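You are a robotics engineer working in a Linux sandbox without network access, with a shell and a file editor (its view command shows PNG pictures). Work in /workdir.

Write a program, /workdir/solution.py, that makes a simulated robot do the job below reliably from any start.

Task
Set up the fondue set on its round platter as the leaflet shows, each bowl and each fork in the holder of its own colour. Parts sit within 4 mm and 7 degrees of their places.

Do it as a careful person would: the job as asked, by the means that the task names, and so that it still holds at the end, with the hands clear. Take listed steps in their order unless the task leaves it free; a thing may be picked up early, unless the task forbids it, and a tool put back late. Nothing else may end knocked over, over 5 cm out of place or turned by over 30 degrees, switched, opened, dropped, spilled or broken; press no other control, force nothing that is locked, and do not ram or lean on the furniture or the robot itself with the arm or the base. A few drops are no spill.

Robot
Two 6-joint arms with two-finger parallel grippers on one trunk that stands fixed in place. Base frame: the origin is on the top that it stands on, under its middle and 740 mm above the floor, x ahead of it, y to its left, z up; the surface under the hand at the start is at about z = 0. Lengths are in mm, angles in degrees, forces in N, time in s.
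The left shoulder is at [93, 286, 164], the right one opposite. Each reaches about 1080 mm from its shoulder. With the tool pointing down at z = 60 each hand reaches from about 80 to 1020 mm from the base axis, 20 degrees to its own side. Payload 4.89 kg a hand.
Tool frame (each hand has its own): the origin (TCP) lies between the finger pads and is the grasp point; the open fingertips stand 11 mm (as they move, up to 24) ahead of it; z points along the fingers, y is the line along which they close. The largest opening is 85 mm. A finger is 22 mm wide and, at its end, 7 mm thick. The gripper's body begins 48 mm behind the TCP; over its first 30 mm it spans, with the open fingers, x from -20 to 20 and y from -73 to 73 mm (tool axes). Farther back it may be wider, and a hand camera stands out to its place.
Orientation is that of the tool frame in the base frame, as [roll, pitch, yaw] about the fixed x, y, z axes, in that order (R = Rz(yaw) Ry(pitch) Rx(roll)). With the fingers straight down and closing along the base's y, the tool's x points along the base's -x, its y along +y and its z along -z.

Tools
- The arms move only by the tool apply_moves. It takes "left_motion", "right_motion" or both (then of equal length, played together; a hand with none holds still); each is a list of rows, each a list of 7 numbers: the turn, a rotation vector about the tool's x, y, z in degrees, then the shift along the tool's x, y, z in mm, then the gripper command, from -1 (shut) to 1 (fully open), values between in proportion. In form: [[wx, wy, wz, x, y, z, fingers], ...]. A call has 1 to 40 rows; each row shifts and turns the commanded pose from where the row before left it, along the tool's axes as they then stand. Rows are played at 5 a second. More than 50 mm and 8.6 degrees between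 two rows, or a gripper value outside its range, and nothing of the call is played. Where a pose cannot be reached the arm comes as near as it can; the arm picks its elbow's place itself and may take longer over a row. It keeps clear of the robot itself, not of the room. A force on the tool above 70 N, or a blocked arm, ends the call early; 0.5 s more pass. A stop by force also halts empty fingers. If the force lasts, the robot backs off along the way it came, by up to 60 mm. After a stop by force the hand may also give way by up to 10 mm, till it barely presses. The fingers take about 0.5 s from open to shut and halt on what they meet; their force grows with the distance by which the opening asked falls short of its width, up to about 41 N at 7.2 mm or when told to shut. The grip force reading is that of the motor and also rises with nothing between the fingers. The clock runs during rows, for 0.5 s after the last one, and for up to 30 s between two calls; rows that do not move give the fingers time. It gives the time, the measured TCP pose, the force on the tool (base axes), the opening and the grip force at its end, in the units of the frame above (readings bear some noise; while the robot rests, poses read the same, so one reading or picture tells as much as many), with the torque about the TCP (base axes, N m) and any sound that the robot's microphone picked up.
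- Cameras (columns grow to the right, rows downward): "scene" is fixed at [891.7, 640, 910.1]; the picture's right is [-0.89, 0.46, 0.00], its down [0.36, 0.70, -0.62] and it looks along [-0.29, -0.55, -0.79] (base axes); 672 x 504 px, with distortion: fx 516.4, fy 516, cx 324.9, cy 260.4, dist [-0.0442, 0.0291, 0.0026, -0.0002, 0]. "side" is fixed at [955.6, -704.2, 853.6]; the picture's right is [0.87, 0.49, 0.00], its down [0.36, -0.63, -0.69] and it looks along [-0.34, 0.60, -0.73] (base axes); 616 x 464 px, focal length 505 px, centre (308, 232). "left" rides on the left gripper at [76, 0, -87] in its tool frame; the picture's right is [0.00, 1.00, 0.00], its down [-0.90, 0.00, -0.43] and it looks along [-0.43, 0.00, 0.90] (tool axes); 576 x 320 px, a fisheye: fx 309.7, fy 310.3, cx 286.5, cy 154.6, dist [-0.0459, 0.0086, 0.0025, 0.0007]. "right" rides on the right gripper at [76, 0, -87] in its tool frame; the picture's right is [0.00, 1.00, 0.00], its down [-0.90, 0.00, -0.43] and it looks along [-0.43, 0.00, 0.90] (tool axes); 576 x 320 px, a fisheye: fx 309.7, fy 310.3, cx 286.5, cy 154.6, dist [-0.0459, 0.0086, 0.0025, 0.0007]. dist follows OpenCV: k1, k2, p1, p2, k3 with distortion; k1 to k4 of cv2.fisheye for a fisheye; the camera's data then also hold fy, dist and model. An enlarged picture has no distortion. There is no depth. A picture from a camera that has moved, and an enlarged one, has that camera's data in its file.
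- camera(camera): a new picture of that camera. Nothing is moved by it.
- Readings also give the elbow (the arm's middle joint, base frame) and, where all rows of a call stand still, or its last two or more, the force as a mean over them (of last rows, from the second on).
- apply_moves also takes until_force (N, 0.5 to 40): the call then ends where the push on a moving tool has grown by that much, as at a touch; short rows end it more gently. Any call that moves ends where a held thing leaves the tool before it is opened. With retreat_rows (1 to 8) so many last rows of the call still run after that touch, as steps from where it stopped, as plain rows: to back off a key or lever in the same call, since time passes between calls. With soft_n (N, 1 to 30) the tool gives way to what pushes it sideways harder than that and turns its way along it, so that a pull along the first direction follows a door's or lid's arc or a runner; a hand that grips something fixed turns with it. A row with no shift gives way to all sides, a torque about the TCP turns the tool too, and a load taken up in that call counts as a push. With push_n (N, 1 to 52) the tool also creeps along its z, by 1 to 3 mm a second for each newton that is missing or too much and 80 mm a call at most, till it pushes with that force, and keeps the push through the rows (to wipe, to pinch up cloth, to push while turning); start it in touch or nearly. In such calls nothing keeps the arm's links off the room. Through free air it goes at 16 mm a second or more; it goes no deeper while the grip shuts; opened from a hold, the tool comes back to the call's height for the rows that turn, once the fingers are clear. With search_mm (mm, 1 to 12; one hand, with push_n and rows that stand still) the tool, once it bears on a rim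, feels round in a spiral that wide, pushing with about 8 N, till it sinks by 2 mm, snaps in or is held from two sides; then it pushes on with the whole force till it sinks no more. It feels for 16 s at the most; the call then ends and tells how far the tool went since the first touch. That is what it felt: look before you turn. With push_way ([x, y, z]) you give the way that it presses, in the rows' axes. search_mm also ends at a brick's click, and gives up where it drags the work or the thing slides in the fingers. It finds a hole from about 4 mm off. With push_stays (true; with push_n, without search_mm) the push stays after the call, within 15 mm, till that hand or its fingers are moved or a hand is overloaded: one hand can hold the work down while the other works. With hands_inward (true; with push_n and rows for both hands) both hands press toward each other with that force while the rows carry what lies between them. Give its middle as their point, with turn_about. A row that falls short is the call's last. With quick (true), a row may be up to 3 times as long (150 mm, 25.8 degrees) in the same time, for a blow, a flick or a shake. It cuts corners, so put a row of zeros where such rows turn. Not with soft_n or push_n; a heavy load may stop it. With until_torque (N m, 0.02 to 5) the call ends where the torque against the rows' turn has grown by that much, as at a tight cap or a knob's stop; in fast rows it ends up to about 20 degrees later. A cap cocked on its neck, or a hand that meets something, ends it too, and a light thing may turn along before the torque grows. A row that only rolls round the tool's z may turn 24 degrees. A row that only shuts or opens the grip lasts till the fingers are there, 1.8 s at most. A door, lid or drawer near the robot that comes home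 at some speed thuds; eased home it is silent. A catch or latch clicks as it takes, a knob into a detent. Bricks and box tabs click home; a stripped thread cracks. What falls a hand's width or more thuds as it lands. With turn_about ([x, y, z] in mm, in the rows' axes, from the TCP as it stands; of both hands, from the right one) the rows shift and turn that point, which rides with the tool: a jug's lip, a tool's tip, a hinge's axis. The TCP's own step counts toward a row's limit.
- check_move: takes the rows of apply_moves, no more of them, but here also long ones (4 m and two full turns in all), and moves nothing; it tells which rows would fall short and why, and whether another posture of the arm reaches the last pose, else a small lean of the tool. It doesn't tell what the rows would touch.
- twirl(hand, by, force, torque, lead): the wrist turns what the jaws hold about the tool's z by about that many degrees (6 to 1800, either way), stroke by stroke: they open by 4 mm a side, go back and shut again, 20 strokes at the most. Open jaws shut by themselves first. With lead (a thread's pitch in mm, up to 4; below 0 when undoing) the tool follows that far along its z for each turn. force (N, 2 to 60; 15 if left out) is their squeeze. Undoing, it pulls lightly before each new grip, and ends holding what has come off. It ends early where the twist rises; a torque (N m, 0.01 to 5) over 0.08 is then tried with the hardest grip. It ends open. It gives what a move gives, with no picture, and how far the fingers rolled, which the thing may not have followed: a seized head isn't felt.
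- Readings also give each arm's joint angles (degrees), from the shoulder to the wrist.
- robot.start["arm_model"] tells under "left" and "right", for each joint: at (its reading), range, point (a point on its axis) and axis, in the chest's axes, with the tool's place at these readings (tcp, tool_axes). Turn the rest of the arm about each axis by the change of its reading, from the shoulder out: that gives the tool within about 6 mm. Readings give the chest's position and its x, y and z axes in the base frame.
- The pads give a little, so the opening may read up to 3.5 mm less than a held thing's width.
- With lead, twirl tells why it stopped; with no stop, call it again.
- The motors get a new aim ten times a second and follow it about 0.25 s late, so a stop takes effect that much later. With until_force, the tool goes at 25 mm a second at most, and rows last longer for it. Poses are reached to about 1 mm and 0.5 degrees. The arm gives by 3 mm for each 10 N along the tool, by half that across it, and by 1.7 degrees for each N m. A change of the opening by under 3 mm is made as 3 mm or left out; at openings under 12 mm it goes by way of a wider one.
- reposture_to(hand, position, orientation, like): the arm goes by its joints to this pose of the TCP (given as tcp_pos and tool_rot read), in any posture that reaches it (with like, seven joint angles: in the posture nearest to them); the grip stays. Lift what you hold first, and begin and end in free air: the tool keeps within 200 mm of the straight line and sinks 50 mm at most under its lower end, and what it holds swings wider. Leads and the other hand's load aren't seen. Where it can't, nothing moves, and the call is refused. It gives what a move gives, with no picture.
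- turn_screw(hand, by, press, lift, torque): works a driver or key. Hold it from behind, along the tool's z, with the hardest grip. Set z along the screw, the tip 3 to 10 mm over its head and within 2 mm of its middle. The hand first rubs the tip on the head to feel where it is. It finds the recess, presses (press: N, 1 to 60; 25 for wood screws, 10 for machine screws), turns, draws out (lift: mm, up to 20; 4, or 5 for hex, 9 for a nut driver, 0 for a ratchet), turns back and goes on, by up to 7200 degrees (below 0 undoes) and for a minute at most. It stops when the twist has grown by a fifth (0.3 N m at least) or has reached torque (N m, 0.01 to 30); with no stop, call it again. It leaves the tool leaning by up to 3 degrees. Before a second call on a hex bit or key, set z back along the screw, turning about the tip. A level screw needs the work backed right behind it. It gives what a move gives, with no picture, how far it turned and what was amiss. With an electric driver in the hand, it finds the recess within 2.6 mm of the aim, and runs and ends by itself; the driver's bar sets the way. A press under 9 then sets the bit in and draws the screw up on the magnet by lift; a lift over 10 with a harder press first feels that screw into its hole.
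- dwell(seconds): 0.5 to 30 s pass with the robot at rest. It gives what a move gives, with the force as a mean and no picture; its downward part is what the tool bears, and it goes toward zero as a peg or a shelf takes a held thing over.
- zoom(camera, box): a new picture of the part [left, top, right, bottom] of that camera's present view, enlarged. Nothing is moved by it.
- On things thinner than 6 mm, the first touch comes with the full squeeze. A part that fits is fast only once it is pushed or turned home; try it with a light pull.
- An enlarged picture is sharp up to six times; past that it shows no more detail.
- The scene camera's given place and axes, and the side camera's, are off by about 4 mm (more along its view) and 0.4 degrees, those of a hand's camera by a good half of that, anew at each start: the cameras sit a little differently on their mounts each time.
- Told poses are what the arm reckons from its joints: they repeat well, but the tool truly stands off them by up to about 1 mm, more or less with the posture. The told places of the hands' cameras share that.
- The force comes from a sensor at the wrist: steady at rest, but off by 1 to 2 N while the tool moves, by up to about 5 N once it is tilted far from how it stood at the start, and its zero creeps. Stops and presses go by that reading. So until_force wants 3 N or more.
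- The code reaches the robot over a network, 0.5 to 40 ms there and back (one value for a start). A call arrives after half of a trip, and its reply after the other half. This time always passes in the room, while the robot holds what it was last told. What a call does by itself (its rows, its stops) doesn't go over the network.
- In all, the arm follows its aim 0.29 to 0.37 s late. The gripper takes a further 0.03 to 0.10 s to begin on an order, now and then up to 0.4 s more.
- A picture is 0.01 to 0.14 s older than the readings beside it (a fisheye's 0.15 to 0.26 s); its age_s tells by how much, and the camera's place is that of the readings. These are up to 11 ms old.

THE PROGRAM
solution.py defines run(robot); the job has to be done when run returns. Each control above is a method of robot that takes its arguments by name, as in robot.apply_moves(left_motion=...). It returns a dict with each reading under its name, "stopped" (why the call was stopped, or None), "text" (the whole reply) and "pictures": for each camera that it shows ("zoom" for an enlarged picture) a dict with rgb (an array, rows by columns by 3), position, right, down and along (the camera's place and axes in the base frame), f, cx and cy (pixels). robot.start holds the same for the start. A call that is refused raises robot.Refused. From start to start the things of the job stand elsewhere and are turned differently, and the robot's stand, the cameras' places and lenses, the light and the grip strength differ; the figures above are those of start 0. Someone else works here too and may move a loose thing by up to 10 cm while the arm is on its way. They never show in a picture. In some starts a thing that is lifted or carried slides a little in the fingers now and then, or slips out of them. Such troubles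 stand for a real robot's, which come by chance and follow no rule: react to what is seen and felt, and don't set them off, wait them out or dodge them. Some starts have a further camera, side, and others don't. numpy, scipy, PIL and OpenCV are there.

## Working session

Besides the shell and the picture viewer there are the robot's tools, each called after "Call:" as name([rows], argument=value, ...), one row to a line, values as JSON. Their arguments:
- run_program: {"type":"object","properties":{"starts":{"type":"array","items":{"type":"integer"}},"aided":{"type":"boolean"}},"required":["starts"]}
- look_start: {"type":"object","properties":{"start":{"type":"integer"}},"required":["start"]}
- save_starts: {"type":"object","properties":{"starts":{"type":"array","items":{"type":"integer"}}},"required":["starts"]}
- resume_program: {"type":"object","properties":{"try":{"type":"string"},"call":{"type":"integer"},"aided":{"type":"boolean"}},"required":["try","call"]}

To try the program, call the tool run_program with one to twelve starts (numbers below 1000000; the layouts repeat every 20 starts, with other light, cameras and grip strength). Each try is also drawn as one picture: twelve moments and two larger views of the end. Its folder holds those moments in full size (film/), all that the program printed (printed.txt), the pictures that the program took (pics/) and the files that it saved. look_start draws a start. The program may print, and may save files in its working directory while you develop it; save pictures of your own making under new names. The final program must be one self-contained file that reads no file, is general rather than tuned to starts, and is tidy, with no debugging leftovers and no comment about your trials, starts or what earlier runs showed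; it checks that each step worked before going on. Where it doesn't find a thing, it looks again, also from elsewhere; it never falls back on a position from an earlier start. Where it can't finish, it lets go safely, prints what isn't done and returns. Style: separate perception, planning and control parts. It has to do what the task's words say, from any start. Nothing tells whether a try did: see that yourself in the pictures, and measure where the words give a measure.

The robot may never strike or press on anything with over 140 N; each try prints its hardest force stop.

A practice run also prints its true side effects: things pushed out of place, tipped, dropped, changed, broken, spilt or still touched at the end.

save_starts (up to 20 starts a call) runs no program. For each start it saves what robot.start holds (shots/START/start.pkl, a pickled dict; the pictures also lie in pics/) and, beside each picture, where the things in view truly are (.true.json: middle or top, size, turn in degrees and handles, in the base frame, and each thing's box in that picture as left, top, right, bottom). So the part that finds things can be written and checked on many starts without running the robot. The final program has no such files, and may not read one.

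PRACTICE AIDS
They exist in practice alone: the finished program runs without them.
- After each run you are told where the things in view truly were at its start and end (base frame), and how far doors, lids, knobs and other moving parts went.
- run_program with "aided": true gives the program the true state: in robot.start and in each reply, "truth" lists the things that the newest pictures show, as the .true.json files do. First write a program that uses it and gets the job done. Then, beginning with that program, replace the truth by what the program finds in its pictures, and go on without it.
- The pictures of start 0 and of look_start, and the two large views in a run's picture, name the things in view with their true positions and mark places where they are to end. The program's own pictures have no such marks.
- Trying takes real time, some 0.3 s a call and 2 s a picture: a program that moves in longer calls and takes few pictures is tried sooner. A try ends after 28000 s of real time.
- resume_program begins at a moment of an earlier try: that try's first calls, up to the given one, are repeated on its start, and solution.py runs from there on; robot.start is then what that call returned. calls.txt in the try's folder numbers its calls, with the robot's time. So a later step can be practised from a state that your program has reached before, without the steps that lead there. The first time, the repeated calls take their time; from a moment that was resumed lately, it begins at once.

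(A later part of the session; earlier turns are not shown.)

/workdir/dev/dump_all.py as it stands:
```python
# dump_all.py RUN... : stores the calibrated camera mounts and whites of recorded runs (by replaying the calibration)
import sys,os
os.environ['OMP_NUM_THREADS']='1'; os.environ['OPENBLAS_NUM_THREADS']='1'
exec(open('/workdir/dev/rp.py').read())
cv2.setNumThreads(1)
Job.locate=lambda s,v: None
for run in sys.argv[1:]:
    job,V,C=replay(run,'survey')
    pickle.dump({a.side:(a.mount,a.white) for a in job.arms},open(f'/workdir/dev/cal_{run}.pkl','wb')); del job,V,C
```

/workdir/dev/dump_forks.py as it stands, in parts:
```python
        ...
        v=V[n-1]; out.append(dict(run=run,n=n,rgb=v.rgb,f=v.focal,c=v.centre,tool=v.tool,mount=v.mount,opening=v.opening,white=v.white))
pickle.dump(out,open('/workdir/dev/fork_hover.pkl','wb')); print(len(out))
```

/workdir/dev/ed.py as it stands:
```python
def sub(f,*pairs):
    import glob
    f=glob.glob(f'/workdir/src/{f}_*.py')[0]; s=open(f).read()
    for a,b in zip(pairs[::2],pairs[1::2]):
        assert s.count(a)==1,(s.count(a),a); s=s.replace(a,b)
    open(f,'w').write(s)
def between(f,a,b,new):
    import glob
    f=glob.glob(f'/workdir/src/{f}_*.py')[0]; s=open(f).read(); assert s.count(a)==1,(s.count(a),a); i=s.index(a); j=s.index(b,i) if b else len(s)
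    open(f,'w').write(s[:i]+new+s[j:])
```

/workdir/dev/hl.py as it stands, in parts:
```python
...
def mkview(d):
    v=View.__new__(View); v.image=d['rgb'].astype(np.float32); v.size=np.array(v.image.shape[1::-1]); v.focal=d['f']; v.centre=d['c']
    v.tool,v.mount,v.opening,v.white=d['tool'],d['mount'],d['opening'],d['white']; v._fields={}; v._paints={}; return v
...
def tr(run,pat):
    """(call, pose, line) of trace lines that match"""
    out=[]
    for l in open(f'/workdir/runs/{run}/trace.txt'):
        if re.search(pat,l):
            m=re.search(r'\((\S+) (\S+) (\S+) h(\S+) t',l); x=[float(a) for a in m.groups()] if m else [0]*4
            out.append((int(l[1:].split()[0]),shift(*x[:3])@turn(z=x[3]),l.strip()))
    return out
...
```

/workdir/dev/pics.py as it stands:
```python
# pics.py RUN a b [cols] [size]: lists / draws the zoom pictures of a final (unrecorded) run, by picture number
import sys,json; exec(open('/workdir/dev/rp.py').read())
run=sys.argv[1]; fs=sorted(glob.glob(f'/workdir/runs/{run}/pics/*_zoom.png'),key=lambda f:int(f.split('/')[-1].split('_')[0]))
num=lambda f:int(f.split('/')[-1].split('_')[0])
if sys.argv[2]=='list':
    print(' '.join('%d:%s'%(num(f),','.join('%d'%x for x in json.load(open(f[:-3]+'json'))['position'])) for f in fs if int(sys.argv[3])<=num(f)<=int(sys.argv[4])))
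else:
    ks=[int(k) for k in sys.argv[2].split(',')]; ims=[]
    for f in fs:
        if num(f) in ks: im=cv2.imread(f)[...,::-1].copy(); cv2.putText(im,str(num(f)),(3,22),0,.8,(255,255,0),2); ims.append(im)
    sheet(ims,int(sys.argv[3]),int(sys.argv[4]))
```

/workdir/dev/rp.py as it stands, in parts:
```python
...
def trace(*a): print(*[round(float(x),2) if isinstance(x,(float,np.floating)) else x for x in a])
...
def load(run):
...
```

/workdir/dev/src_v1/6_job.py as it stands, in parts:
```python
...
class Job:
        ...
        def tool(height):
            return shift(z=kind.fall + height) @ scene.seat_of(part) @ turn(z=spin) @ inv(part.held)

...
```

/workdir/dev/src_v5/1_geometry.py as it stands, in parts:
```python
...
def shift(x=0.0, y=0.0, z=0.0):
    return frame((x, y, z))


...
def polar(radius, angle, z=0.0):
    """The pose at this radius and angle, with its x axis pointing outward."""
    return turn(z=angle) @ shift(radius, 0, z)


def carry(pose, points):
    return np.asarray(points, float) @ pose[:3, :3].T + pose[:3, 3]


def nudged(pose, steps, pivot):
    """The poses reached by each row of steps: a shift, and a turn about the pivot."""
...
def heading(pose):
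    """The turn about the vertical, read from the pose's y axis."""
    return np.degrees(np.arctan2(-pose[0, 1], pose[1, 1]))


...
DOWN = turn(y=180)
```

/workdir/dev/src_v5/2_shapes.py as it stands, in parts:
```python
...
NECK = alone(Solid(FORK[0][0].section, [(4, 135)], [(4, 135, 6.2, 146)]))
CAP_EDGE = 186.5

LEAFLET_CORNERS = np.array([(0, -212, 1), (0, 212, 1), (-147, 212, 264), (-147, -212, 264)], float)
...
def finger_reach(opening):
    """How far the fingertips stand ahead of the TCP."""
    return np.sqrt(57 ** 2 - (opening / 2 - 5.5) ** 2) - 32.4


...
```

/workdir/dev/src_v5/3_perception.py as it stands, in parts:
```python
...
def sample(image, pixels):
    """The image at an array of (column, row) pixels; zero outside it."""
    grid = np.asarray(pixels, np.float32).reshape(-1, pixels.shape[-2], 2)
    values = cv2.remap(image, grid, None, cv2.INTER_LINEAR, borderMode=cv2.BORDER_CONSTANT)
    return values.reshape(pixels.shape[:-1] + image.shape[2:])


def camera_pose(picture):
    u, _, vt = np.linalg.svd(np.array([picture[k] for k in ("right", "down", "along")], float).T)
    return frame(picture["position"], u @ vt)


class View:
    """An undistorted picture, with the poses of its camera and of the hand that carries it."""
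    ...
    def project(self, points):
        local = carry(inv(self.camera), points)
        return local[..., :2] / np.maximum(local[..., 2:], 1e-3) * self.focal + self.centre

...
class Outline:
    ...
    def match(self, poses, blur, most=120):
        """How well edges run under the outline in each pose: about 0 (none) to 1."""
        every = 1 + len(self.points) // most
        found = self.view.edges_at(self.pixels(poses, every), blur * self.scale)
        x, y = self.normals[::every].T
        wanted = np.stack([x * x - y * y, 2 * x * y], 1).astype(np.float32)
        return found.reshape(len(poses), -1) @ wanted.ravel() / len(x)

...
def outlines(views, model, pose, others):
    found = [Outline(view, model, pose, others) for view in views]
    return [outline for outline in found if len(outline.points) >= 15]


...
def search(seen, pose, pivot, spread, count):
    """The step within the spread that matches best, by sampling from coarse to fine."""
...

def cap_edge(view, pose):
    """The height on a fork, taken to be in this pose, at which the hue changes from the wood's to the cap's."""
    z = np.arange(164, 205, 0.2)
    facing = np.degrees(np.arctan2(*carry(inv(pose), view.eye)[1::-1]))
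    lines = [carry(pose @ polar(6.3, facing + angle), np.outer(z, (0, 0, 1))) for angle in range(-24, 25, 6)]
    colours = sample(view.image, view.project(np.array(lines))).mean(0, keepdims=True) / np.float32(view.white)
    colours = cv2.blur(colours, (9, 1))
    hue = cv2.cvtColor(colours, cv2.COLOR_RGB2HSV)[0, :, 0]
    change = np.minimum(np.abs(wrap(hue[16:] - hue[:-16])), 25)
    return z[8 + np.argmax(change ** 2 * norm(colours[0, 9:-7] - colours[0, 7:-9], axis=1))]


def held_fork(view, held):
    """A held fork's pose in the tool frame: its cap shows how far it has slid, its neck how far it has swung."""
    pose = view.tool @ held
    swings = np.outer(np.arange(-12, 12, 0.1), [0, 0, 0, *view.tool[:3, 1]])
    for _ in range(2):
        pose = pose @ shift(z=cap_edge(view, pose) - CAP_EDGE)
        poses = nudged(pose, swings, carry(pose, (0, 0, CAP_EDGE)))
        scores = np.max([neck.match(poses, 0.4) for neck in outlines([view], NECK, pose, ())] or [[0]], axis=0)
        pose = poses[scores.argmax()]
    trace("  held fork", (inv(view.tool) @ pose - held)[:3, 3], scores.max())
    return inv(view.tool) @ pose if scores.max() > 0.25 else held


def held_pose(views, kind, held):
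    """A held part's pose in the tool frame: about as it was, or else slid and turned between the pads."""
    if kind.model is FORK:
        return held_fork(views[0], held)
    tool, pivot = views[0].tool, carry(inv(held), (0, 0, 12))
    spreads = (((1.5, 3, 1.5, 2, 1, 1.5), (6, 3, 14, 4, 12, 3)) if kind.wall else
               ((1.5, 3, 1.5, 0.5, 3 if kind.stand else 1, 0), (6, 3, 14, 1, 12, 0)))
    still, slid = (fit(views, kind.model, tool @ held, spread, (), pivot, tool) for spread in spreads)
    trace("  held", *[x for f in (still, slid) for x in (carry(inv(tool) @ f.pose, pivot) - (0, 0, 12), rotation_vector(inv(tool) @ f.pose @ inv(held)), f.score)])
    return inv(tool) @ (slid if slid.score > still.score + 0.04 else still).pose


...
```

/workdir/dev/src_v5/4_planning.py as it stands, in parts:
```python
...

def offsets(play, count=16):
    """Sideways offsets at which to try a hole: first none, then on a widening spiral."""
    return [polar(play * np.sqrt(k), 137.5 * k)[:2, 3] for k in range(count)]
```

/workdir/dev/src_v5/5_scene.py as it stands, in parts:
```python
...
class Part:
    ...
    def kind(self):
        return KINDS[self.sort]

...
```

View /workdir/v/a.png

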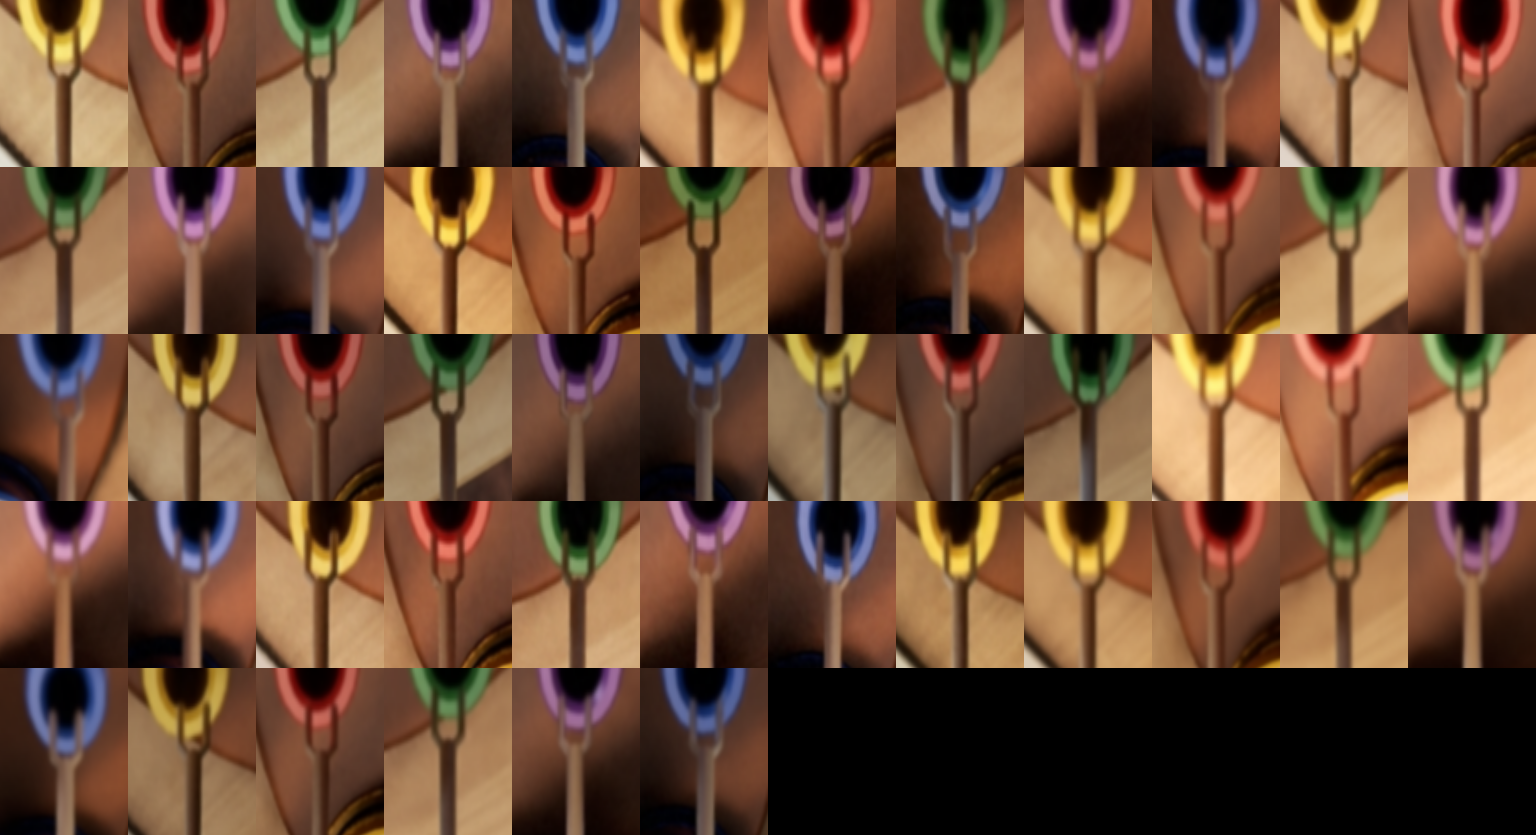

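```bash
cd /workdir && grep -h "held fork" runs/025_*/trace.txt runs/027_*/trace.txt runs/029_*/trace.txt runs/024_*/trace.txt | cut -c1-80 | awk '{printf "%s | ", $0; if (NR%3==0) print ""}' | sed 's/  */ /g; s/held fork//g'; echo; grep -h "\]   held " runs/02[1-5]_*/trace.txt | grep -v fork | awk '{print}' | head -3; cat dev/j3.py dev/res.py
```

```text
[352 t659]  [-0. 0. 0.6] 0.44 | [374 t710]  [-1. -0. 0.8] 0.48 | [395 t760]  [ 1. -0. 1.8] 0.44 | 
[416 t806]  [ 0.7 -0. 0.6] 0.48 | [437 t851]  [-0. 0. 0.8] 0.42 | [382 t753]  [-0.3 0. 0.6] 0.44 | 
[404 t805]  [-1. -0. 0.8] 0.43 | [425 t856]  [-0.3 0. 1. ] 0.35 | [446 t903]  [0. 0. 1.2] 0.41 | 
[467 t948]  [-1.9 -0. 0.8] 0.33 | [343 t658]  [ 0.7 -0. -0.8] 0.5 | [365 t710]  [-0.7 -0. -0. ] 0.43 | 
[386 t760]  [-0.7 0. 1.4] 0.36 | [407 t806]  [0.3 0. 0.4] 0.42 | [428 t850]  [-0.6 0. 1.2] 0.46 | 
[344 t657]  [1.3 0. 1.2] 0.44 | [366 t709]  [-1.3 -0. 0.4] 0.4 | [387 t759]  [-1.3 -0. 0.8] 0.32 | 
[408 t805]  [ 0.7 0. -0.2] 0.47 | [429 t850]  [ 0.7 0. -0.2] 0.41 | [385 t719]  [-0.6 0. 0.8] 0.44 | 
[407 t769]  [-0.7 -0. 0.8] 0.43 | [428 t819]  [-0.3 -0. 0.8] 0.34 | [449 t864]  [1.3 0. 1. ] 0.44 | 
[470 t908]  [0.3 0. 0.4] 0.41 | [342 t654]  [0.3 0. 1. ] 0.55 | [364 t706]  [-0.3 -0. 1. ] 0.45 | 
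[385 t756]  [-0. -0. -0.4] 0.41 | [406 t802]  [1.3 0. 0.8] 0.48 | [427 t848]  [-0.3 -0. 1.4] 0.43 | 
[44 t704]  [ 0. 0. -0.2] 0.51 | [187 t952]  [-2. -0. 0.8] 0.45 | [329 t1201]  [-1.6 0. 0.4] 0.33 | 
[471 t1445]  [1. 0. 1.] 0.41 | [613 t1686]  [-0.3 -0. 0.4] 0.46 | [44 t710]  [-1.6 -0. 0.8] 0.5 | 
[98 t821]  [-1.6 0. 0.8] 0.42 | [152 t924]  [-0.7 0. 0.6] 0.33 | [174 t972]  [1. 0. 1.2] 0.41 | 
[196 t1018]  [-0. -0. 0.2] 0.38 | [220 t1069]  [-0. -0. 0.8] 0.36 | [242 t1115]  [-0.3 0. 0.2] 0.39 | 
[55 t1124]  [-6. -0. 1.7] 0.3 | 
[66 t140]   held [ 0.1 -0.8  0.3] [ 0.  -0.1 -0. ] 0.55 [ 0.1 -0.8  0.3] [ 0.1 -0.1  0. ] 0.55
[85 t172]   held [-0.7 -0.8  0.9] [ 0.  -0.1 -0. ] 0.59 [-0.9 -0.8  1.3] [ 0.1 -0.6  0. ] 0.61
[104 t207]   held [ 0.6 -0.8  0.3] [-0.  -0.1 -0. ] 0.51 [ 0.6 -0.8  0.4] [-0.  -0.3 -0. ] 0.51


def run(robot):
    job = prepare(robot); job.take_stock(); sc = job.scene; arm = job.arms[0]
    VARS = eval(VARIANTS); state = {}
    def truth(part):
        T = arm.reading.get('truth') or []; T = T['things'] if isinstance(T, dict) else T
        t = [x for x in T if 'fork' in x['name'] and norm(np.subtract(x['centre'][:2], sc.seat_of(part)[:2, 3])) < 40]
        return (t[0]['tilt'], t[0]['centre'][2], t[0]['yaw']) if t else None
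    def lean(arm, part):
        way, angle, out, up, touch = state['v']
        f0 = arm._read('force')
        foot = frame((arm.pose @ arm.held)[:3, 3]) @ turn(z=heading(arm.pose) + (90 if way == 'y' else 0))
        outward = np.sign(foot[:2, 0] @ (foot - sc.platter)[:2, 3])
        leant = foot @ shift(outward * out, 0, up) @ turn(y=outward * angle)
        arm.move(shift(z=up) @ arm.pose, leant @ inv(foot) @ arm.pose, stride=2)
        f1 = foot[:3, :3].T @ (arm._read('force') - f0) * [outward, 1, 1]
        if touch: arm.feel(shift(z=-8) @ arm.pose, touch, 1.0)
        state['log'] = (f1, foot[:3, :3].T @ (arm._read('force') - f0) * [outward, 1, 1], truth(part))
    job.lean = lean
    k = 0
    for part in sc.parts[14:14 + FORKS]:
        for trial in range(TRIALS):
            state['v'] = VARS[k % len(VARS)]; k += 1
            try:
                if not trial:
                    job.take_turn(arm); grip = job.approach(arm, part); job.grasp(arm, part, grip); job.lift(arm, part); job.seat(arm, part)
                else:
                    pose = sc.pose_of(part); part.fitted = False
                    grip = shift(z=KINDS['fork'].tips + 8) @ DOWN @ shift(z=8 - finger_reach(13))
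                    pose = pose @ turn(z=heading(arm.pose) - heading(pose)); part.pose = pose
                    arm.asked = 34
                    arm.move(part.raised(part.kind.clearance - 14) @ grip, rest=0)
                    arm.move(pose @ grip, stride=8)
                    arm.held = squeezed(inv(arm.pose) @ pose, grip); arm.set_fingers(1, 4); job.check_hold(arm, part)
                    goal = shift(*np.random.normal(0, .5, 2)) @ sc.seat_of(part); goal = goal @ turn(z=heading(arm.pose) - heading(goal))
                    arm.move(shift(z=3) @ arm.pose, shift(z=4) @ goal @ inv(arm.held), stride=4)
                    arm.feel(shift(z=-8) @ goal @ inv(arm.held), 5, 1.5)
                    lean(arm, part); part.left_at = goal; job.let_go(arm, part)
                job.verify(arm, part)
                e = turn(z=-heading(arm.pose)) @ frame(axes=sc.pose_of(part)[:3, :3])
                trace('TRIAL', part.colour, trial, state['v'], 't%.1f' % tilt(e), np.degrees(e[:2, 2]), *state['log'], truth(part))
            except Mishap as m:
                trace('TRIAL mishap', m); return


# resumes in the middle of a job: RUN = recording whose calibration is used, DONE = number of fitted parts, PL = platter (x, y, heading)
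def prepare(robot):
    import pickle
    s = pickle.load(open(f'/workdir/runs/{RUN}/calls.pkl', 'rb'))[2]
    for p in s['pictures'].values(): p['rgb'] = cv2.imdecode(p['rgb'], 1)
    s.update({k: v for k, v in robot.start.items() if k != 'pictures'}); robot.start = s
    job = Job(robot); cal = pickle.load(open(f'/workdir/dev/cal_{RUN}.pkl', 'rb')); sc = job.scene
    for a in job.arms: a.mount, a.white = cal[a.side]; a.asked = a.opening
    sc.platter = shift(*PL[:2]) @ turn(z=PL[2])
    sc.parts = parts_list(['red', 'yellow', 'green', 'blue', 'purple'], ['green', 'blue', 'purple', 'red', 'yellow'])
    sc.parts[-5:] = sorted(sc.parts[-5:], key=lambda part: sc.seat_of(part)[1, 3])
    for p in sc.parts[:DONE]: p.pose, p.fitted = p.seat, True
    return job
def run(robot):
    job = prepare(robot)
    if 'UPTO' in globals(): job.assemble = (lambda f: lambda: (job.scene.parts.__delitem__(slice(UPTO, None)), f()))(job.assemble)
    job.run()
```

```bash
cd /workdir && cat > /tmp/c.py <<'E'
exec(open('/workdir/dev/hl.py').read())
run='029_start14'
C=load(run)
L=[n for n,_,l in tr(run,'gap')]
for n in L[:8]:
    print('--',n)
    for k in range(n-4,n+4):
        nm,kw,rep=C[k]
        if nm!='apply_moves': continue
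        h='left' if 'left_motion' in kw else 'right'
        R=Rotation.from_euler('xyz',rep[h+'_tool_rot'],degrees=True).as_matrix()
        print(k,len(kw[h+'_motion']),kw.get('until_force'),np.array(rep[h+'_tcp_pos']),'F',R.T@rep[h+'_force'],'M',R.T@rep[h+'_moment'],rep[h+'_grip_width'])
print(C[L[0]+1][2]['text'])
E
python3 /tmp/c.py
```

```text
-- 47
45 4 None [ 605.2 -112.   284. ] F [ 0.29 -0.56 -0.6 ] M [-0.07 -0.06 -0.01] 12.3
46 40 5 [ 605.4 -112.4  223.7] F [ 0.43 -0.42 -0.4 ] M [-0.06 -0.07 -0.01] 12.3
47 9 5 [ 604.9 -111.8  218.4] F [ 0.65 -0.2  -1.49] M [-0.01 -0.12  0.01] 12.3
48 12 None [ 617.5 -124.   218.2] F [ 0.58 -0.21 -0.74] M [ 0.03 -0.21  0.01] 12.3
49 3 None [ 617.5 -124.   218.2] F [ 0.67  0.01 -0.93] M [ 0.03 -0.11  0.  ] 21.1
50 7 None [ 617.5 -124.2  289.6] F [ 0.46  0.01 -0.35] M [ 0.02 -0.07 -0.01] 21.1
-- 101
99 4 None [467.5 -61.8 282.6] F [-0.03 -0.5  -0.7 ] M [-0.07 -0.01 -0.  ] 12.3
100 40 5 [467.2 -61.1 223. ] F [ 0.69 -0.5  -0.4 ] M [-0.04 -0.11 -0.02] 12.3
101 8 5 [467.4 -61.4 218.4] F [ 0.22 -0.33 -0.9 ] M [-0.02 -0.05 -0.  ] 12.3
102 12 None [458.3 -47.6 218.1] F [-1.56 -1.2   0.63] M [-0.1  -0.26 -0.  ] 12.3
103 3 None [458.2 -47.6 218.1] F [ 0.12 -0.97 -0.52] M [-0.14 -0.02 -0.02] 21.1
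104 7 None [457.7 -47.2 289.2] F [ 0.06 -0.8  -0.01] M [-0.1  -0.02  0.01] 21.1
-- 155
153 4 None [699.1   1.8 283.8] F [ 0.39  0.23 -0.4 ] M [ 0.05 -0.05 -0.01] 12.3
154 40 5 [699.2   2.2 224.1] F [ 0.65 -0.29 -0.69] M [-0.03 -0.1  -0.01] 12.3
155 8 5 [699.1   2.6 218.1] F [ 0.82 -0.04 -1.29] M [-0.02 -0.11 -0.01] 12.3
156 9 None [704.6  11.9 219.1] F [ 1.27 -1.77 -0.4 ] M [ 0.16 -0.11 -0.01] 12.3
157 8 4 [704.4  11.2 217.8] F [ 0.84 -1.18 -1.24] M [ 0.05 -0.14 -0.01] 12.3
158 3 None [704.4  11.2 217.8] F [ 1.04 -0.45 -0.67] M [-0.05 -0.16 -0.02] 21.1
-- 177
175 4 None [472.9  87.2 283.7] F [ 0.51 -0.65 -0.11] M [-0.09 -0.06  0.  ] 12.3
176 40 5 [473.5  86.5 224. ] F [ 0.58 -0.71 -0.51] M [-0.09 -0.1  -0.02] 12.3
177 9 5 [473.3  86.2 218.7] F [ 0.81 -0.25 -0.71] M [-0.04 -0.11 -0.01] 12.3
178 9 None [479.8  94.9 220.3] F [ 0.91 -2.25 -0.3 ] M [ 0.2  -0.14 -0.01] 12.3
179 8 4 [480.   94.5 218.6] F [ 0.74 -1.52 -1.04] M [ 0.14 -0.11 -0.02] 12.3
180 3 None [479.7  95.4 218.5] F [ 0.64 -0.65 -0.48] M [-0.07 -0.11 -0.01] 21.1
-- 199
197 4 None [615.8 126.6 283.2] F [ 0.52 -0.48 -0.4 ] M [-0.06 -0.08 -0.01] 12.3
198 40 5 [615.9 126.5 223. ] F [ 0.63 -0.32 -0.4 ] M [-0.03 -0.09 -0.  ] 12.3
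199 9 5 [616.1 126.6 216.9] F [ 0.86  0.01 -0.8 ] M [ 0.03 -0.13 -0.01] 12.3
200 9 None [621.7 135.2 218.2] F [ 0.83 -2.67 -0.37] M [ 0.27 -0.14 -0.  ] 12.3
201 8 4 [621.9 135.1 216.9] F [ 0.36 -1.63 -0.93] M [ 0.21 -0.06  0.  ] 12.3
202 3 None [622.  135.3 216.8] F [ 0.6  -0.56 -0.47] M [-0.05 -0.09  0.  ] 21.1
-- 223
221 4 None [ 606.1 -114.1  283.8] F [0.35 0.79 0.4 ] M [ 0.12 -0.06 -0.01] 12.3
222 40 5 [ 605.4 -114.5  223.9] F [ 0.24  0.38 -0.3 ] M [ 0.05 -0.03 -0.01] 12.3
223 9 5 [ 605.3 -114.1  218.7] F [ 0.16  0.33 -0.5 ] M [ 0.04 -0.03 -0.02] 12.3
224 9 None [ 610.9 -123.   219.8] F [0.18 1.25 0.46] M [-0.07 -0.03 -0.01] 12.3
225 8 4 [ 611.  -122.8  218.4] F [ 0.06  0.52 -0.47] M [-0.04 -0.01 -0.01] 12.3
226 3 None [ 610.9 -122.8  218.4] F [0.21 0.23 0.21] M [ 0.02 -0.02 -0.01] 21.1
-- 245
243 4 None [467.7 -62.3 283. ] F [0.2  0.23 0.2 ] M [ 0.02 -0.02 -0.02] 12.3
244 40 5 [467.7 -61.9 222.9] F [0.43 1.09 0.2 ] M [ 0.15 -0.05 -0.02] 12.3
245 9 5 [466.9 -62.5 217.5] F [ 0.39  0.73 -1.  ] M [ 0.1  -0.06 -0.02] 12.3
246 9 None [459.7 -55.2 218.8] F [ 0.11 -0.64 -0.17] M [ 0.28 -0.27 -0.01] 12.3
247 8 4 [459.8 -55.6 217.6] F [ 0.06  0.19 -0.51] M [ 0.29 -0.15 -0.02] 12.3
248 3 None [459.8 -55.6 217.5] F [ 0.6   0.67 -0.22] M [ 0.1  -0.08 -0.03] 21.1
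time: 725.3
left_tcp_pos: [617.5, -124.0, 218.2]
left_tool_rot: [180.0, -6.2, 135.7]
left_force: [-0.5, 0.2, 0.8]
left_mean force: [-0.3, 0.08, 0.68]
left_moment: [-0.17, -0.13, -0.01]
left_grip_width: 12.3
left_grip_force: 29.3
left_joint angles: [34.7, 45.3, 0.0, 43.7, 82.9, 91.0, -9.5]
left_elbow: [304.2, 242.1, 462.9]
right_tcp_pos: [481.8, -479.5, 359.4]
right_tool_rot: [179.9, -25.6, -180.0]
right_force: [1.2, -0.5, -1.2]
right_mean force: [1.04, -0.35, -0.97]
right_moment: [0.05, 0.22, -0.02]
right_grip_width: 85.1
right_grip_force: 0.1
right_joint angles: [-21.2, 4.1, 0.0, 81.4, 61.4, 98.8, -19.2]
right_elbow: [91.0, -425.0, 588.0]
left joints allow a turn about the tool's z of: [160.0, -180.0]
chest position: [-0.0, -0.1, 164.2]
chest axes: [[1.0, 0.0, 0.0], [0.0, 1.0, 0.0], [0.0, 0.0, 1.0]]
```

```bash
cd /workdir && cat > /tmp/c.py <<'E'
import re,glob,numpy as np
np.set_printoptions(precision=1,suppress=True,linewidth=200)
n=0
for f in sorted(glob.glob('/workdir/runs/02[1-5]_*/trace.txt')):
    name=''; first=False
    for l in open(f):
        m=re.search(r'\] grip (.*?) \(',l)
        if m: name=m.group(1); first=True
        if re.search(r'\]   held \[',l):
            x=np.array([float(a) for a in re.findall(r'-?\d+\.\d*',l.split('held')[1])])
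            if len(x)==14 and first:
                n+=1
                if x[13]>x[6]+.04 or abs(x[[0,2]]).max()>1.8: print(f.split('/')[-2],l.split()[0],name,x[:7],'|',x[7:13],round(x[6],2),round(x[13],2))
            first=False
print(n)
E
python3 /tmp/c.py; grep -l "left the\|held thing" runs/0[23]*/printed.txt
```

```text
021_start0 [222 trivet [ 0.  -0.5  1.1  2.  -0.4  2.   0.3] | [ 0.3 -0.8  2.3  1.4 -0.6  2.7] 0.32 0.38
021_start11 [123 crown [-0.9  2.8  0.2  0.2 -0.5 -0.   0.4] | [-2.1  2.8  1.8  0.6 -1.3 -0. ] 0.43 0.5
021_start3 [209 trivet [-1.2  0.8  0.5  2.   0.8  1.8  0.3] | [-1.1  0.6  1.   1.8  1.2  2.3] 0.31 0.37
021_start7 [209 trivet [ 0.3 -1.2  0.2 -0.2  0.   1.4  0.3] | [ 0.7 -1.4  0.7 -0.2 -0.   2.3] 0.28 0.35
022_start1 [482 green fork [-2.  -0.  -0.9 -0.2 -2.5 -0.   0.4] | [-1.3  0.2  0.6 -0.2 -6.3 -0. ] 0.38 0.38
022_start11 [304 pan [-1.3  1.  -0.3  0.2  0.3 -1.6  0.5] | [-3.3  1.1 -0.3 -0.1 -0.7 -0.8] 0.49 0.57
022_start11 [427 green fork [ 2.1  0.  -0.3 -0.   0.  -0.   0.4] | [ 2.5 -0.1  6.5 -0.  -4.2  0. ] 0.42 0.4
022_start12 [327 pan [-0.7 -3.3  0.1  1.   0.1 -0.9  0.2] | [ 2.1 -1.8 -0.3  1.1 -0.2 -2.8] 0.23 0.4
022_start4 [303 pan [ 0.3 -2.7  1.3  1.5 -0.7 -0.3  0.5] | [ 2.8 -1.3  5.5  0.8  0.1  1.7] 0.47 0.6
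022_start5 [343 yellow fork [-0.  -0.2  0.3  0.   0.7  0.   0.3] | [ 2.4 -0.3  9.8 -0.  -7.7 -0. ] 0.34 0.39
025_start10 [302 pan [-0.7 -0.  -0.2 -0.9  0.9  1.8  0.3] | [-0.8 -1.4 -0.1  0.9  0.2  3.2] 0.33 0.5
025_start15 [304 pan [ 0.4 -2.6  1.2  1.3  0.  -1.   0.3] | [-0.7 -2.   6.4  0.8  0.4 -0.5] 0.32 0.5
025_start6 [345 pan [-1.4  1.5  0.3  0.8 -0.2  1.4  0.2] | [-0.5 -1.4 -0.9 -0.3  1.2  2.9] 0.23 0.43
272
runs/021_start0/printed.txt
runs/022_start1/printed.txt
runs/025_start6/printed.txt
runs/028_start12/printed.txt
runs/030_start118/printed.txt
```

```bash
cd /workdir && cat > /tmp/a.py <<'E'
exec(open('/workdir/dev/hl.py').read())
D=pickle.load(open('/workdir/dev/fork_hover.pkl','rb')); ims=[]
print(196,172+finger_reach(13))
G=[]
for d in D:
    v=mkview(d); y,z=np.meshgrid(np.arange(-10,10,.05),np.arange(-20,60,.1))
    P=carry(v.tool,np.dstack([0*y,y,196-z]))
    im=sample(v.image,v.project(P)); e=norm(np.dstack([cv2.Sobel(im,cv2.CV_32F,1,0),cv2.Sobel(im,cv2.CV_32F,0,1)*7]),axis=2); G.append(e); ims.append(im)
# align on the first
ref=G[0]; T=[]
for it in range(3):
    T=[]
    for e in G:
        r=cv2.matchTemplate(np.sqrt(e),np.sqrt(ref[200:680,90:310]),cv2.TM_CCOEFF_NORMED); k=np.unravel_index(r.argmax(),r.shape); T.append((k[1]-90,k[0]-200))
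    T=np.array(T); T=T-np.median(T,0)
    W=lambda a,t: cv2.warpAffine(a,np.float32([[1,0,-t[0]],[0,1,-t[1]]]),a.shape[1::-1],borderMode=cv2.BORDER_REPLICATE)
    ref=np.mean([W(e,t) for e,t in zip(G,T)],0)
m=np.mean([W(e,t) for e,t in zip(ims,T)],0)
print((T*[.05,.1]).T)
out=np.hstack([np.uint8(np.clip(m*1.3,0,255)),np.uint8(np.clip(ref/ref.max()*300,0,255))[...,None].repeat(3,2),np.uint8(ims[0]),np.uint8(ims[5])])
for z in range(-20,60,10): cv2.putText(out,str(z),(2,(z+20)*10+4),0,.5,(0,255,255)); out[(z+20)*10,30:60]=255; out[(z+20)*10,430:460]=255
for y in range(-8,9,2): out[:10,(y+10)*20]=255; out[:10,400+(y+10)*20]=255
cv2.imwrite('/workdir/v/a.png',out[...,::-1])
E
python3 /tmp/a.py
```

```text
196 196.59122739510002
[[ -0.18  -0.08  -0.23   0.23  -0.03   0.08  -0.12   0.08  -0.03  -0.12  -0.23  -0.03  -0.12   0.23   0.23   0.33   0.43  -0.33   0.48   0.03   0.23   0.12  -0.03   0.53  -0.88  -0.03   0.12  -0.18
   -0.08  -0.18   0.33   0.08   0.08  -0.12  -0.23  -0.18  -0.38  -0.03   0.23  -0.28   0.43   0.33   0.28  -0.12   0.03   0.33  -0.28   0.08   0.33   0.33   0.28  -0.23  -0.28   0.28]
 [  0.15   5.35   1.55  -4.35  -6.85   4.05  -0.05   3.25  -4.05   0.35   1.45   7.65   0.65  -2.05  -1.95   2.55   9.35   3.15   4.95  -8.25   4.55 -12.65   3.45   1.35  -6.85  -1.65  -6.85   2.65
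   -4.65 -14.45  -3.85 -11.55  -3.45  -1.55   1.75  -0.25  -9.15  -3.25   0.35  -9.85   0.15 -14.95   4.35   0.05   5.45  -6.15   0.95  -3.45   7.25   4.55   4.85  -1.85  -8.45  -5.65]]
```

View /workdir/v/a.png

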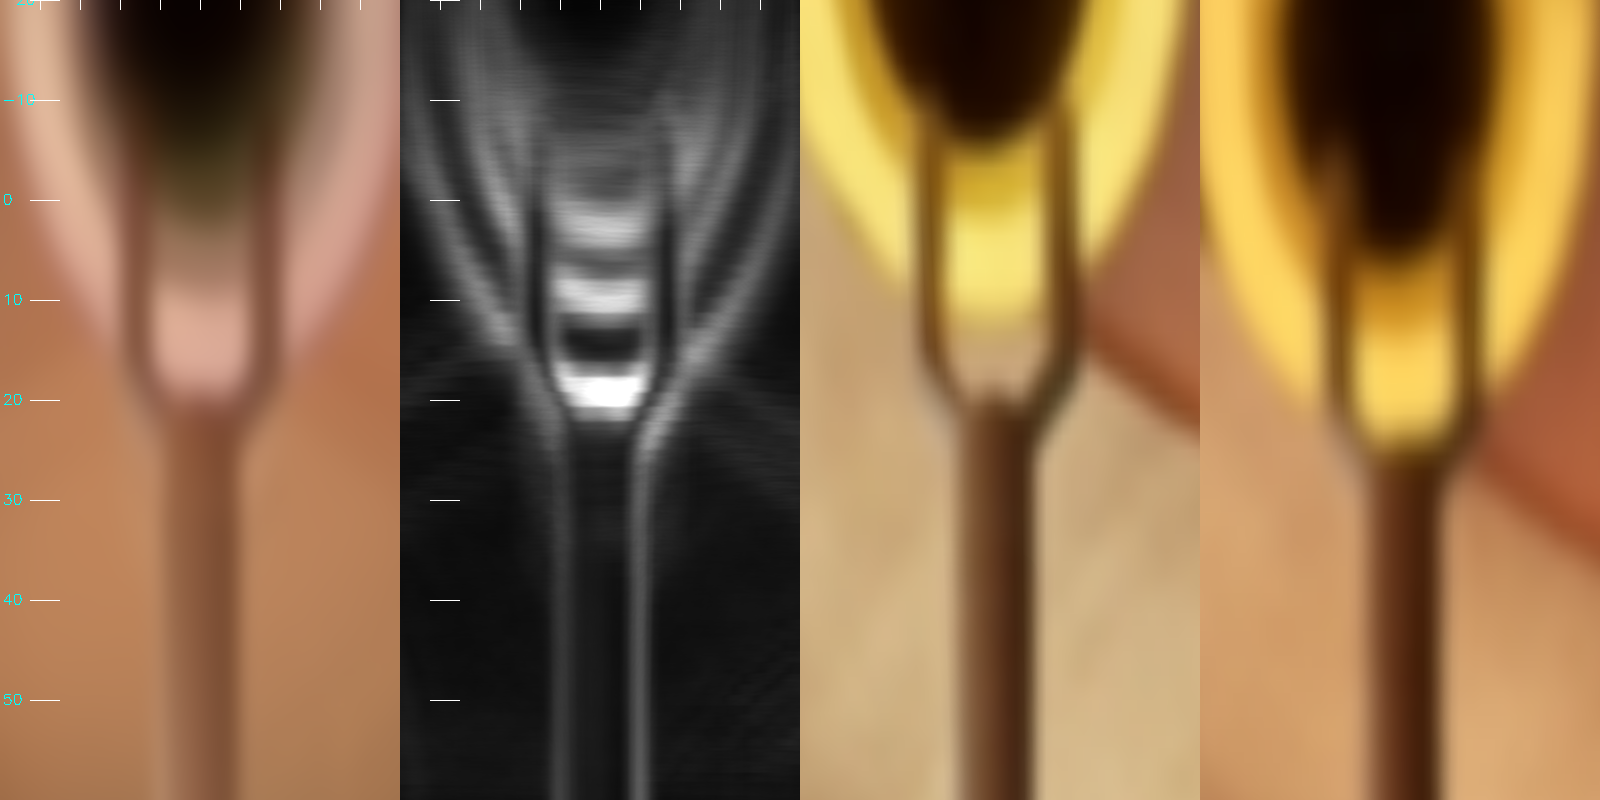

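```bash
cd /workdir && grep -n "inspect\|presented\|spot.*fork" runs/024_start1/trace.txt | cut -c1-150 | head -12; ls dev/cal_* | xargs -n1 basename | tr '\n' ' '; python3 dev/pics.py 030_start119 list 500 700 | cut -c1-900
```

```text
2:[30 t1045]   spot green fork (570.5 47.7 54.2 h-33.6 t102.9) 0.37 1.0 (284.6 543.5 7.5 h-0.0 t0.0) 0.22 0.87
3:[30 t1045]   spot purple fork (676.1 440.7 8.0 h0.0 t0.0) 0.43 0.99
4:[30 t1045]   spot blue fork (600.4 441.0 7.1 h0.0 t0.0) 0.44 0.99
14:[34 t1073] inspect green fork (569.6 50.4 47.6 h-34.2 t100.9) [35.8 34.5] 0.99
19:[41 t1092] presented (536.2 -47.0 218.3 h37.9 t0.1) [520.4 -59.3 369.2]
21:[45 t1102] inspect green fork (529.2 -48.7 218.2 h37.9 t2.4) [42.9 33.7] 0.99
cal_021_start12.pkl cal_022_start1.pkl cal_022_start11.pkl cal_022_start12.pkl cal_022_start2.pkl cal_022_start4.pkl cal_022_start5.pkl cal_023_start1.pkl cal_025_start10.pkl cal_025_start13.pkl cal_025_start14.pkl cal_025_start15.pkl cal_025_start6.pkl cal_025_start8.pkl cal_029_start14.pkl cal_left.pkl cal_right.pkl 500:600,201,470 502:602,460,470 507:491,-460,470 509:371,-461,471 511:372,-200,471 514:492,-200,471 516:601,-199,470 518:602,-462,471 522:627,364,396 524:641,442,356 527:645,442,301 532:605,43,385 533:605,43,385 542:612,56,377 543:612,56,377 545:584,364,399 547:599,442,359 550:607,442,301 554:382,133,386 555:382,133,386 565:392,144,376 566:392,144,376 568:509,364,401 570:524,443,361 573:531,442,302 577:525,170,385 578:525,170,385 588:532,182,377 589:532,182,377 595:506,367,470 597:385,365,470 599:385,105,470 601:507,106,470 603:615,105,471 605:614,365,469 610:507,-366,470 612:387,-365,471 614:387,-106,471 616:507,-106,471 618:616,-104,471 620:616,-365,471 623:377,-74,244 625:446,-53,205 627:374,-74,242 629:445,-51,205 631:377,-76,244 633:447,-55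,205 635:376,-77,243 637:448,-55,205 645:521,411,470 647:400,411,470 649:399,149,469 651:520,151,470 653:630,151,470 655:629,410,470 660:521,-410
```

```bash
cd /workdir && python3 dev/pics.py 030_start119 623,625 2 780
```

```text
(no output)
```

View /workdir/v/a.png

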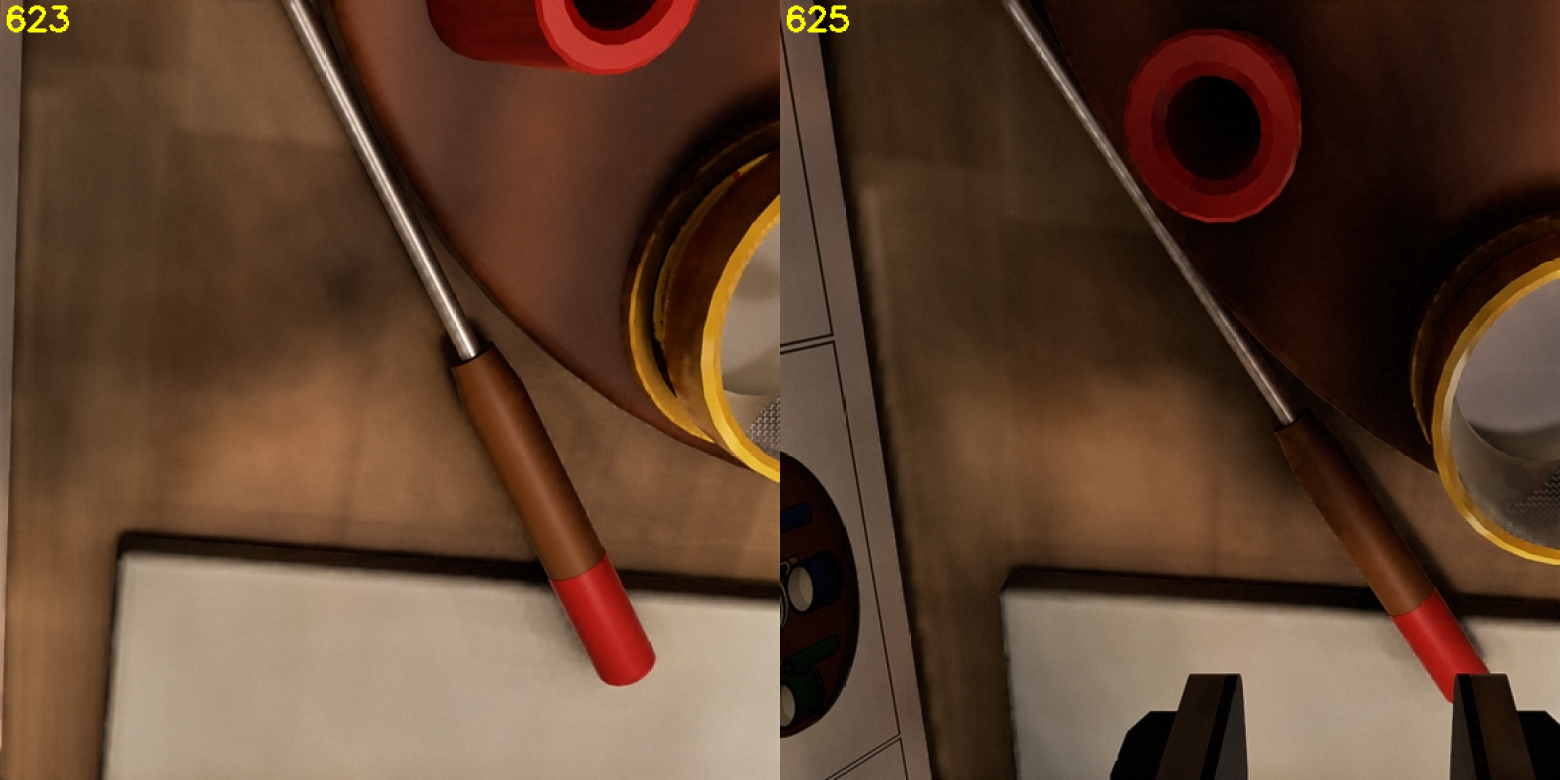

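```bash
cd /workdir && cat > /tmp/a.py <<'E'
import json
exec(open('/workdir/dev/hl.py').read())
D=pickle.load(open('/workdir/dev/fork_hover.pkl','rb'))
held0=shift(z=196.6)@DOWN
def prof(v):
    pose=v.tool@held0; a=np.arange(-20,30,.2)
    poses=nudged(pose,np.outer(a,[*-pose[:3,2],0,0,0]),pose[:3,3])
    s=outlines([v],NECK,pose,())[0].match(poses,.4)
    near=abs(a)<4; k=np.where(near,s,-9).argmax(); far=abs(a-a[k])>4; j=np.where(far,s,-9).argmax()
    return '%.1f %.2f/%.1f %.2f'%(a[k],s[k],a[j],s[j])
print(' | '.join(prof(mkview(d)) for d in D))
mount=mkview(D[0]).mount
for run,ns in (('030_start119',range(400,480)),('030_start121',[417]),('030_start125',[446])):
    out=[]
    for n in ns:
        f=glob.glob(f'/workdir/runs/{run}/pics/{n:03d}_zoom.png')
        if not f: continue
        p=json.load(open(f[0][:-3]+'json')); p['rgb']=cv2.imread(f[0])[...,::-1]
        if p['f']>560 and p['f']<750 and p['position'][1]<200 and p['position'][2]>370: out.append(str(n)+':'+prof(View(p,camera_pose(p)@inv(mount),mount,12.3)))
    print(run,out)
E
python3 /tmp/a.py
```

```text
2.0 0.43/-5.8 0.13 | 0.6 0.43/-19.6 0.15 | 0.8 0.34/-3.4 0.15 | 1.8 0.44/-2.4 0.15 | 0.6 0.41/-19.2 0.10 | 0.4 0.57/-20.0 0.10 | 1.2 0.47/-3.0 0.13 | -0.0 0.41/-4.2 0.12 | 1.0 0.47/-4.8 0.18 | 1.4 0.49/29.8 0.11 | 1.8 0.47/23.2 0.14 | -0.0 0.51/-20.0 0.13 | 2.2 0.44/-16.8 0.14 | 1.0 0.47/-14.2 0.16 | 0.4 0.43/29.8 0.17 | 2.4 0.43/-3.8 0.11 | 0.2 0.41/-4.0 0.15 | 2.2 0.34/-2.0 0.15 | 0.8 0.41/-7.6 0.11 | 0.4 0.33/-19.8 0.09 | -0.2 0.50/-10.6 0.12 | 1.8 0.40/-2.4 0.13 | 1.4 0.34/-2.8 0.17 | -0.2 0.41/-4.4 0.14 | 0.2 0.46/-20.0 0.14 | 2.6 0.46/-19.4 0.10 | 1.2 0.43/-6.2 0.12 | -0.2 0.31/-6.0 0.14 | 1.2 0.47/-3.0 0.13 | 2.6 0.41/-19.6 0.08 | 3.2 0.46/13.6 0.14 | 1.8 0.41/-10.2 0.13 | 2.6 0.40/-1.6 0.09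 | 2.4 0.54/-9.8 0.13 | 0.8 0.50/-3.4 0.14 | 4.0 0.43/-7.4 0.20 | 3.0 0.35/-1.2 0.23 | 0.4 0.44/-13.4 0.12 | 2.2 0.48/-2.4 0.12 | 0.2 0.44/-20.0 0.14 | 1.0 0.42/-9.4 0.18 | 3.2 0.40/-5.6 0.16 | -1.4 0.42/-17.6 0.11 | 1.0 0.48/17.4 0.12 | -1.0 0.54/-8.4 0.10 | -1.8 0.42/-9.2 0.12 | 0.8 0.37/-3.4 0.15 | 2.0 0.42/-2.2 0.15 | -3.0 0.48/-9.4 0.06 | 0.8 0.48/-20.0 0.11 | 1.0 0.47/-3.2 0.13 | 1.2 0.33/-3.0 0.13 | 1.6 0.38/-2.6 0.14 | 0.8 0.37/-4.6 0.07
030_start119 ['407:-1.6 0.01/18.2 0.23', '450:-0.2 0.09/10.6 0.14', '474:-0.0 0.01/19.6 0.16']
030_start121 ['417:-3.8 0.05/25.8 0.15']
030_start125 ['446:-3.8 0.13/19.0 0.17']
```

```bash
cd /workdir && cat >> /tmp/a.py <<'E'
print('---')
for run,ns in (('030_start119',[407,450,474]),('030_start121',[417]),('030_start125',[446])):
    for n in ns:
        f=glob.glob(f'/workdir/runs/{run}/pics/{n:03d}_zoom.png')
        p=json.load(open(f[0][:-3]+'json')); p['rgb']=cv2.imread(f[0])[...,::-1]
        v=View(p,camera_pose(p)@inv(mount),mount,12.3); best=[]
        for y in np.arange(-6,6,.2):
            pose=v.tool@shift(y=y)@held0; a=np.arange(-20,30,.2)
            s=outlines([v],NECK,pose,())[0].match(nudged(pose,np.outer(a,[*-pose[:3,2],0,0,0]),pose[:3,3]),.4); best.append((s.max(),y,a[s.argmax()]))
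        print(run,n,np.array(max(best)))
E
python3 /tmp/a.py | sed -n '/---/,$p'; python3 dev/pics.py 030_start119 list 395 490
```

```text
---
030_start119 407 [ 0.4  4.4 -1.4]
030_start119 450 [0.43 3.6  0.6 ]
030_start119 474 [ 0.42  4.4  -0.4 ]
030_start121 417 [0.44 4.6  6.6 ]
030_start125 446 [0.47 1.8  3.2 ]
396:548,364,400 398:563,442,360 401:568,443,300 407:396,0,381 408:396,0,381 413:403,-12,407 414:403,-12,407 419:402,-10,407 420:402,-10,407 426:404,-13,407 427:404,-13,407 432:405,-10,406 433:405,-10,406 438:401,-12,406 439:401,-12,406 445:409,-15,404 446:409,-15,404 450:399,-1,379 451:399,-1,379 456:404,-19,400 457:404,-19,400 463:410,-13,399 464:410,-13,399 469:402,-13,399 470:402,-13,399 474:401,-10,376 475:401,-10,376 485:396,-20,384 486:396,-20,384
```

```bash
cd /workdir && cat dev/ed.py && cat > /tmp/e.py <<'E'
exec(open('/workdir/dev/ed.py').read())
between(3,'def cap_edge(','def held_pose(','''def held_fork(view, held):
    """A held fork's pose in the tool frame, from where its neck shows: slid down, or else swung between the pads."""
    pose, slides, swings = view.tool @ held, np.arange(-3, 30, 0.2), np.arange(-12, 12, 0.1)
    steps = np.vstack([np.outer(slides, [*-pose[:3, 2], 0, 0, 0]), np.outer(swings, [0, 0, 0, *view.tool[:3, 1]])])
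    doubts = np.concatenate([0.05 * (slides > 4), np.full(len(swings), 0.1)])
    poses = nudged(pose, steps, carry(view.tool, (0, 0, 10)))
    for neck in outlines([view], NECK, pose, ()):
        scores = neck.match(poses, 0.4) - doubts
        trace("  held fork", (inv(view.tool) @ poses[scores.argmax()] - held)[:3, 3], scores.max())
        if scores.max() > 0.2:
            return inv(view.tool) @ poses[scores.argmax()]
    return held


''')
sub(2,'CAP_EDGE = 186.5\n','')
between(4,'def offsets(','\0','''def offsets(kind, tool):
    """Level shifts at which to try a hole, ever wider: on a spiral, or for a fork the way that it can swing."""
    if kind.lean:
        return [polar(4 * ((k + 1) // 2), heading(tool) + 180 * k)[:3, 3] for k in range(13)]
    return [polar(kind.play * np.sqrt(k), 137.5 * k)[:3, 3] for k in range(5 if kind.firm else 18)]
''') if False else None
E
tail -c 300 src/4_planning.py | cat -A | tail -6
```

```text
def sub(f,*pairs):
    import glob
    f=glob.glob(f'/workdir/src/{f}_*.py')[0]; s=open(f).read()
    for a,b in zip(pairs[::2],pairs[1::2]):
        assert s.count(a)==1,(s.count(a),a); s=s.replace(a,b)
    open(f,'w').write(s)
def between(f,a,b,new):
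    import glob
    f=glob.glob(f'/workdir/src/{f}_*.py')[0]; s=open(f).read(); assert s.count(a)==1,(s.count(a),a); i=s.index(a); j=s.index(b,i) if b else len(s)
    open(f,'w').write(s[:i]+new+s[j:])
$
$
def offsets(play, count=16):$
    """Sideways offsets at which to try a hole: first none, then on a widening spiral."""$
    return [polar(play * np.sqrt(k), 137.5 * k)[:2, 3] for k in range(count)]$
$
```

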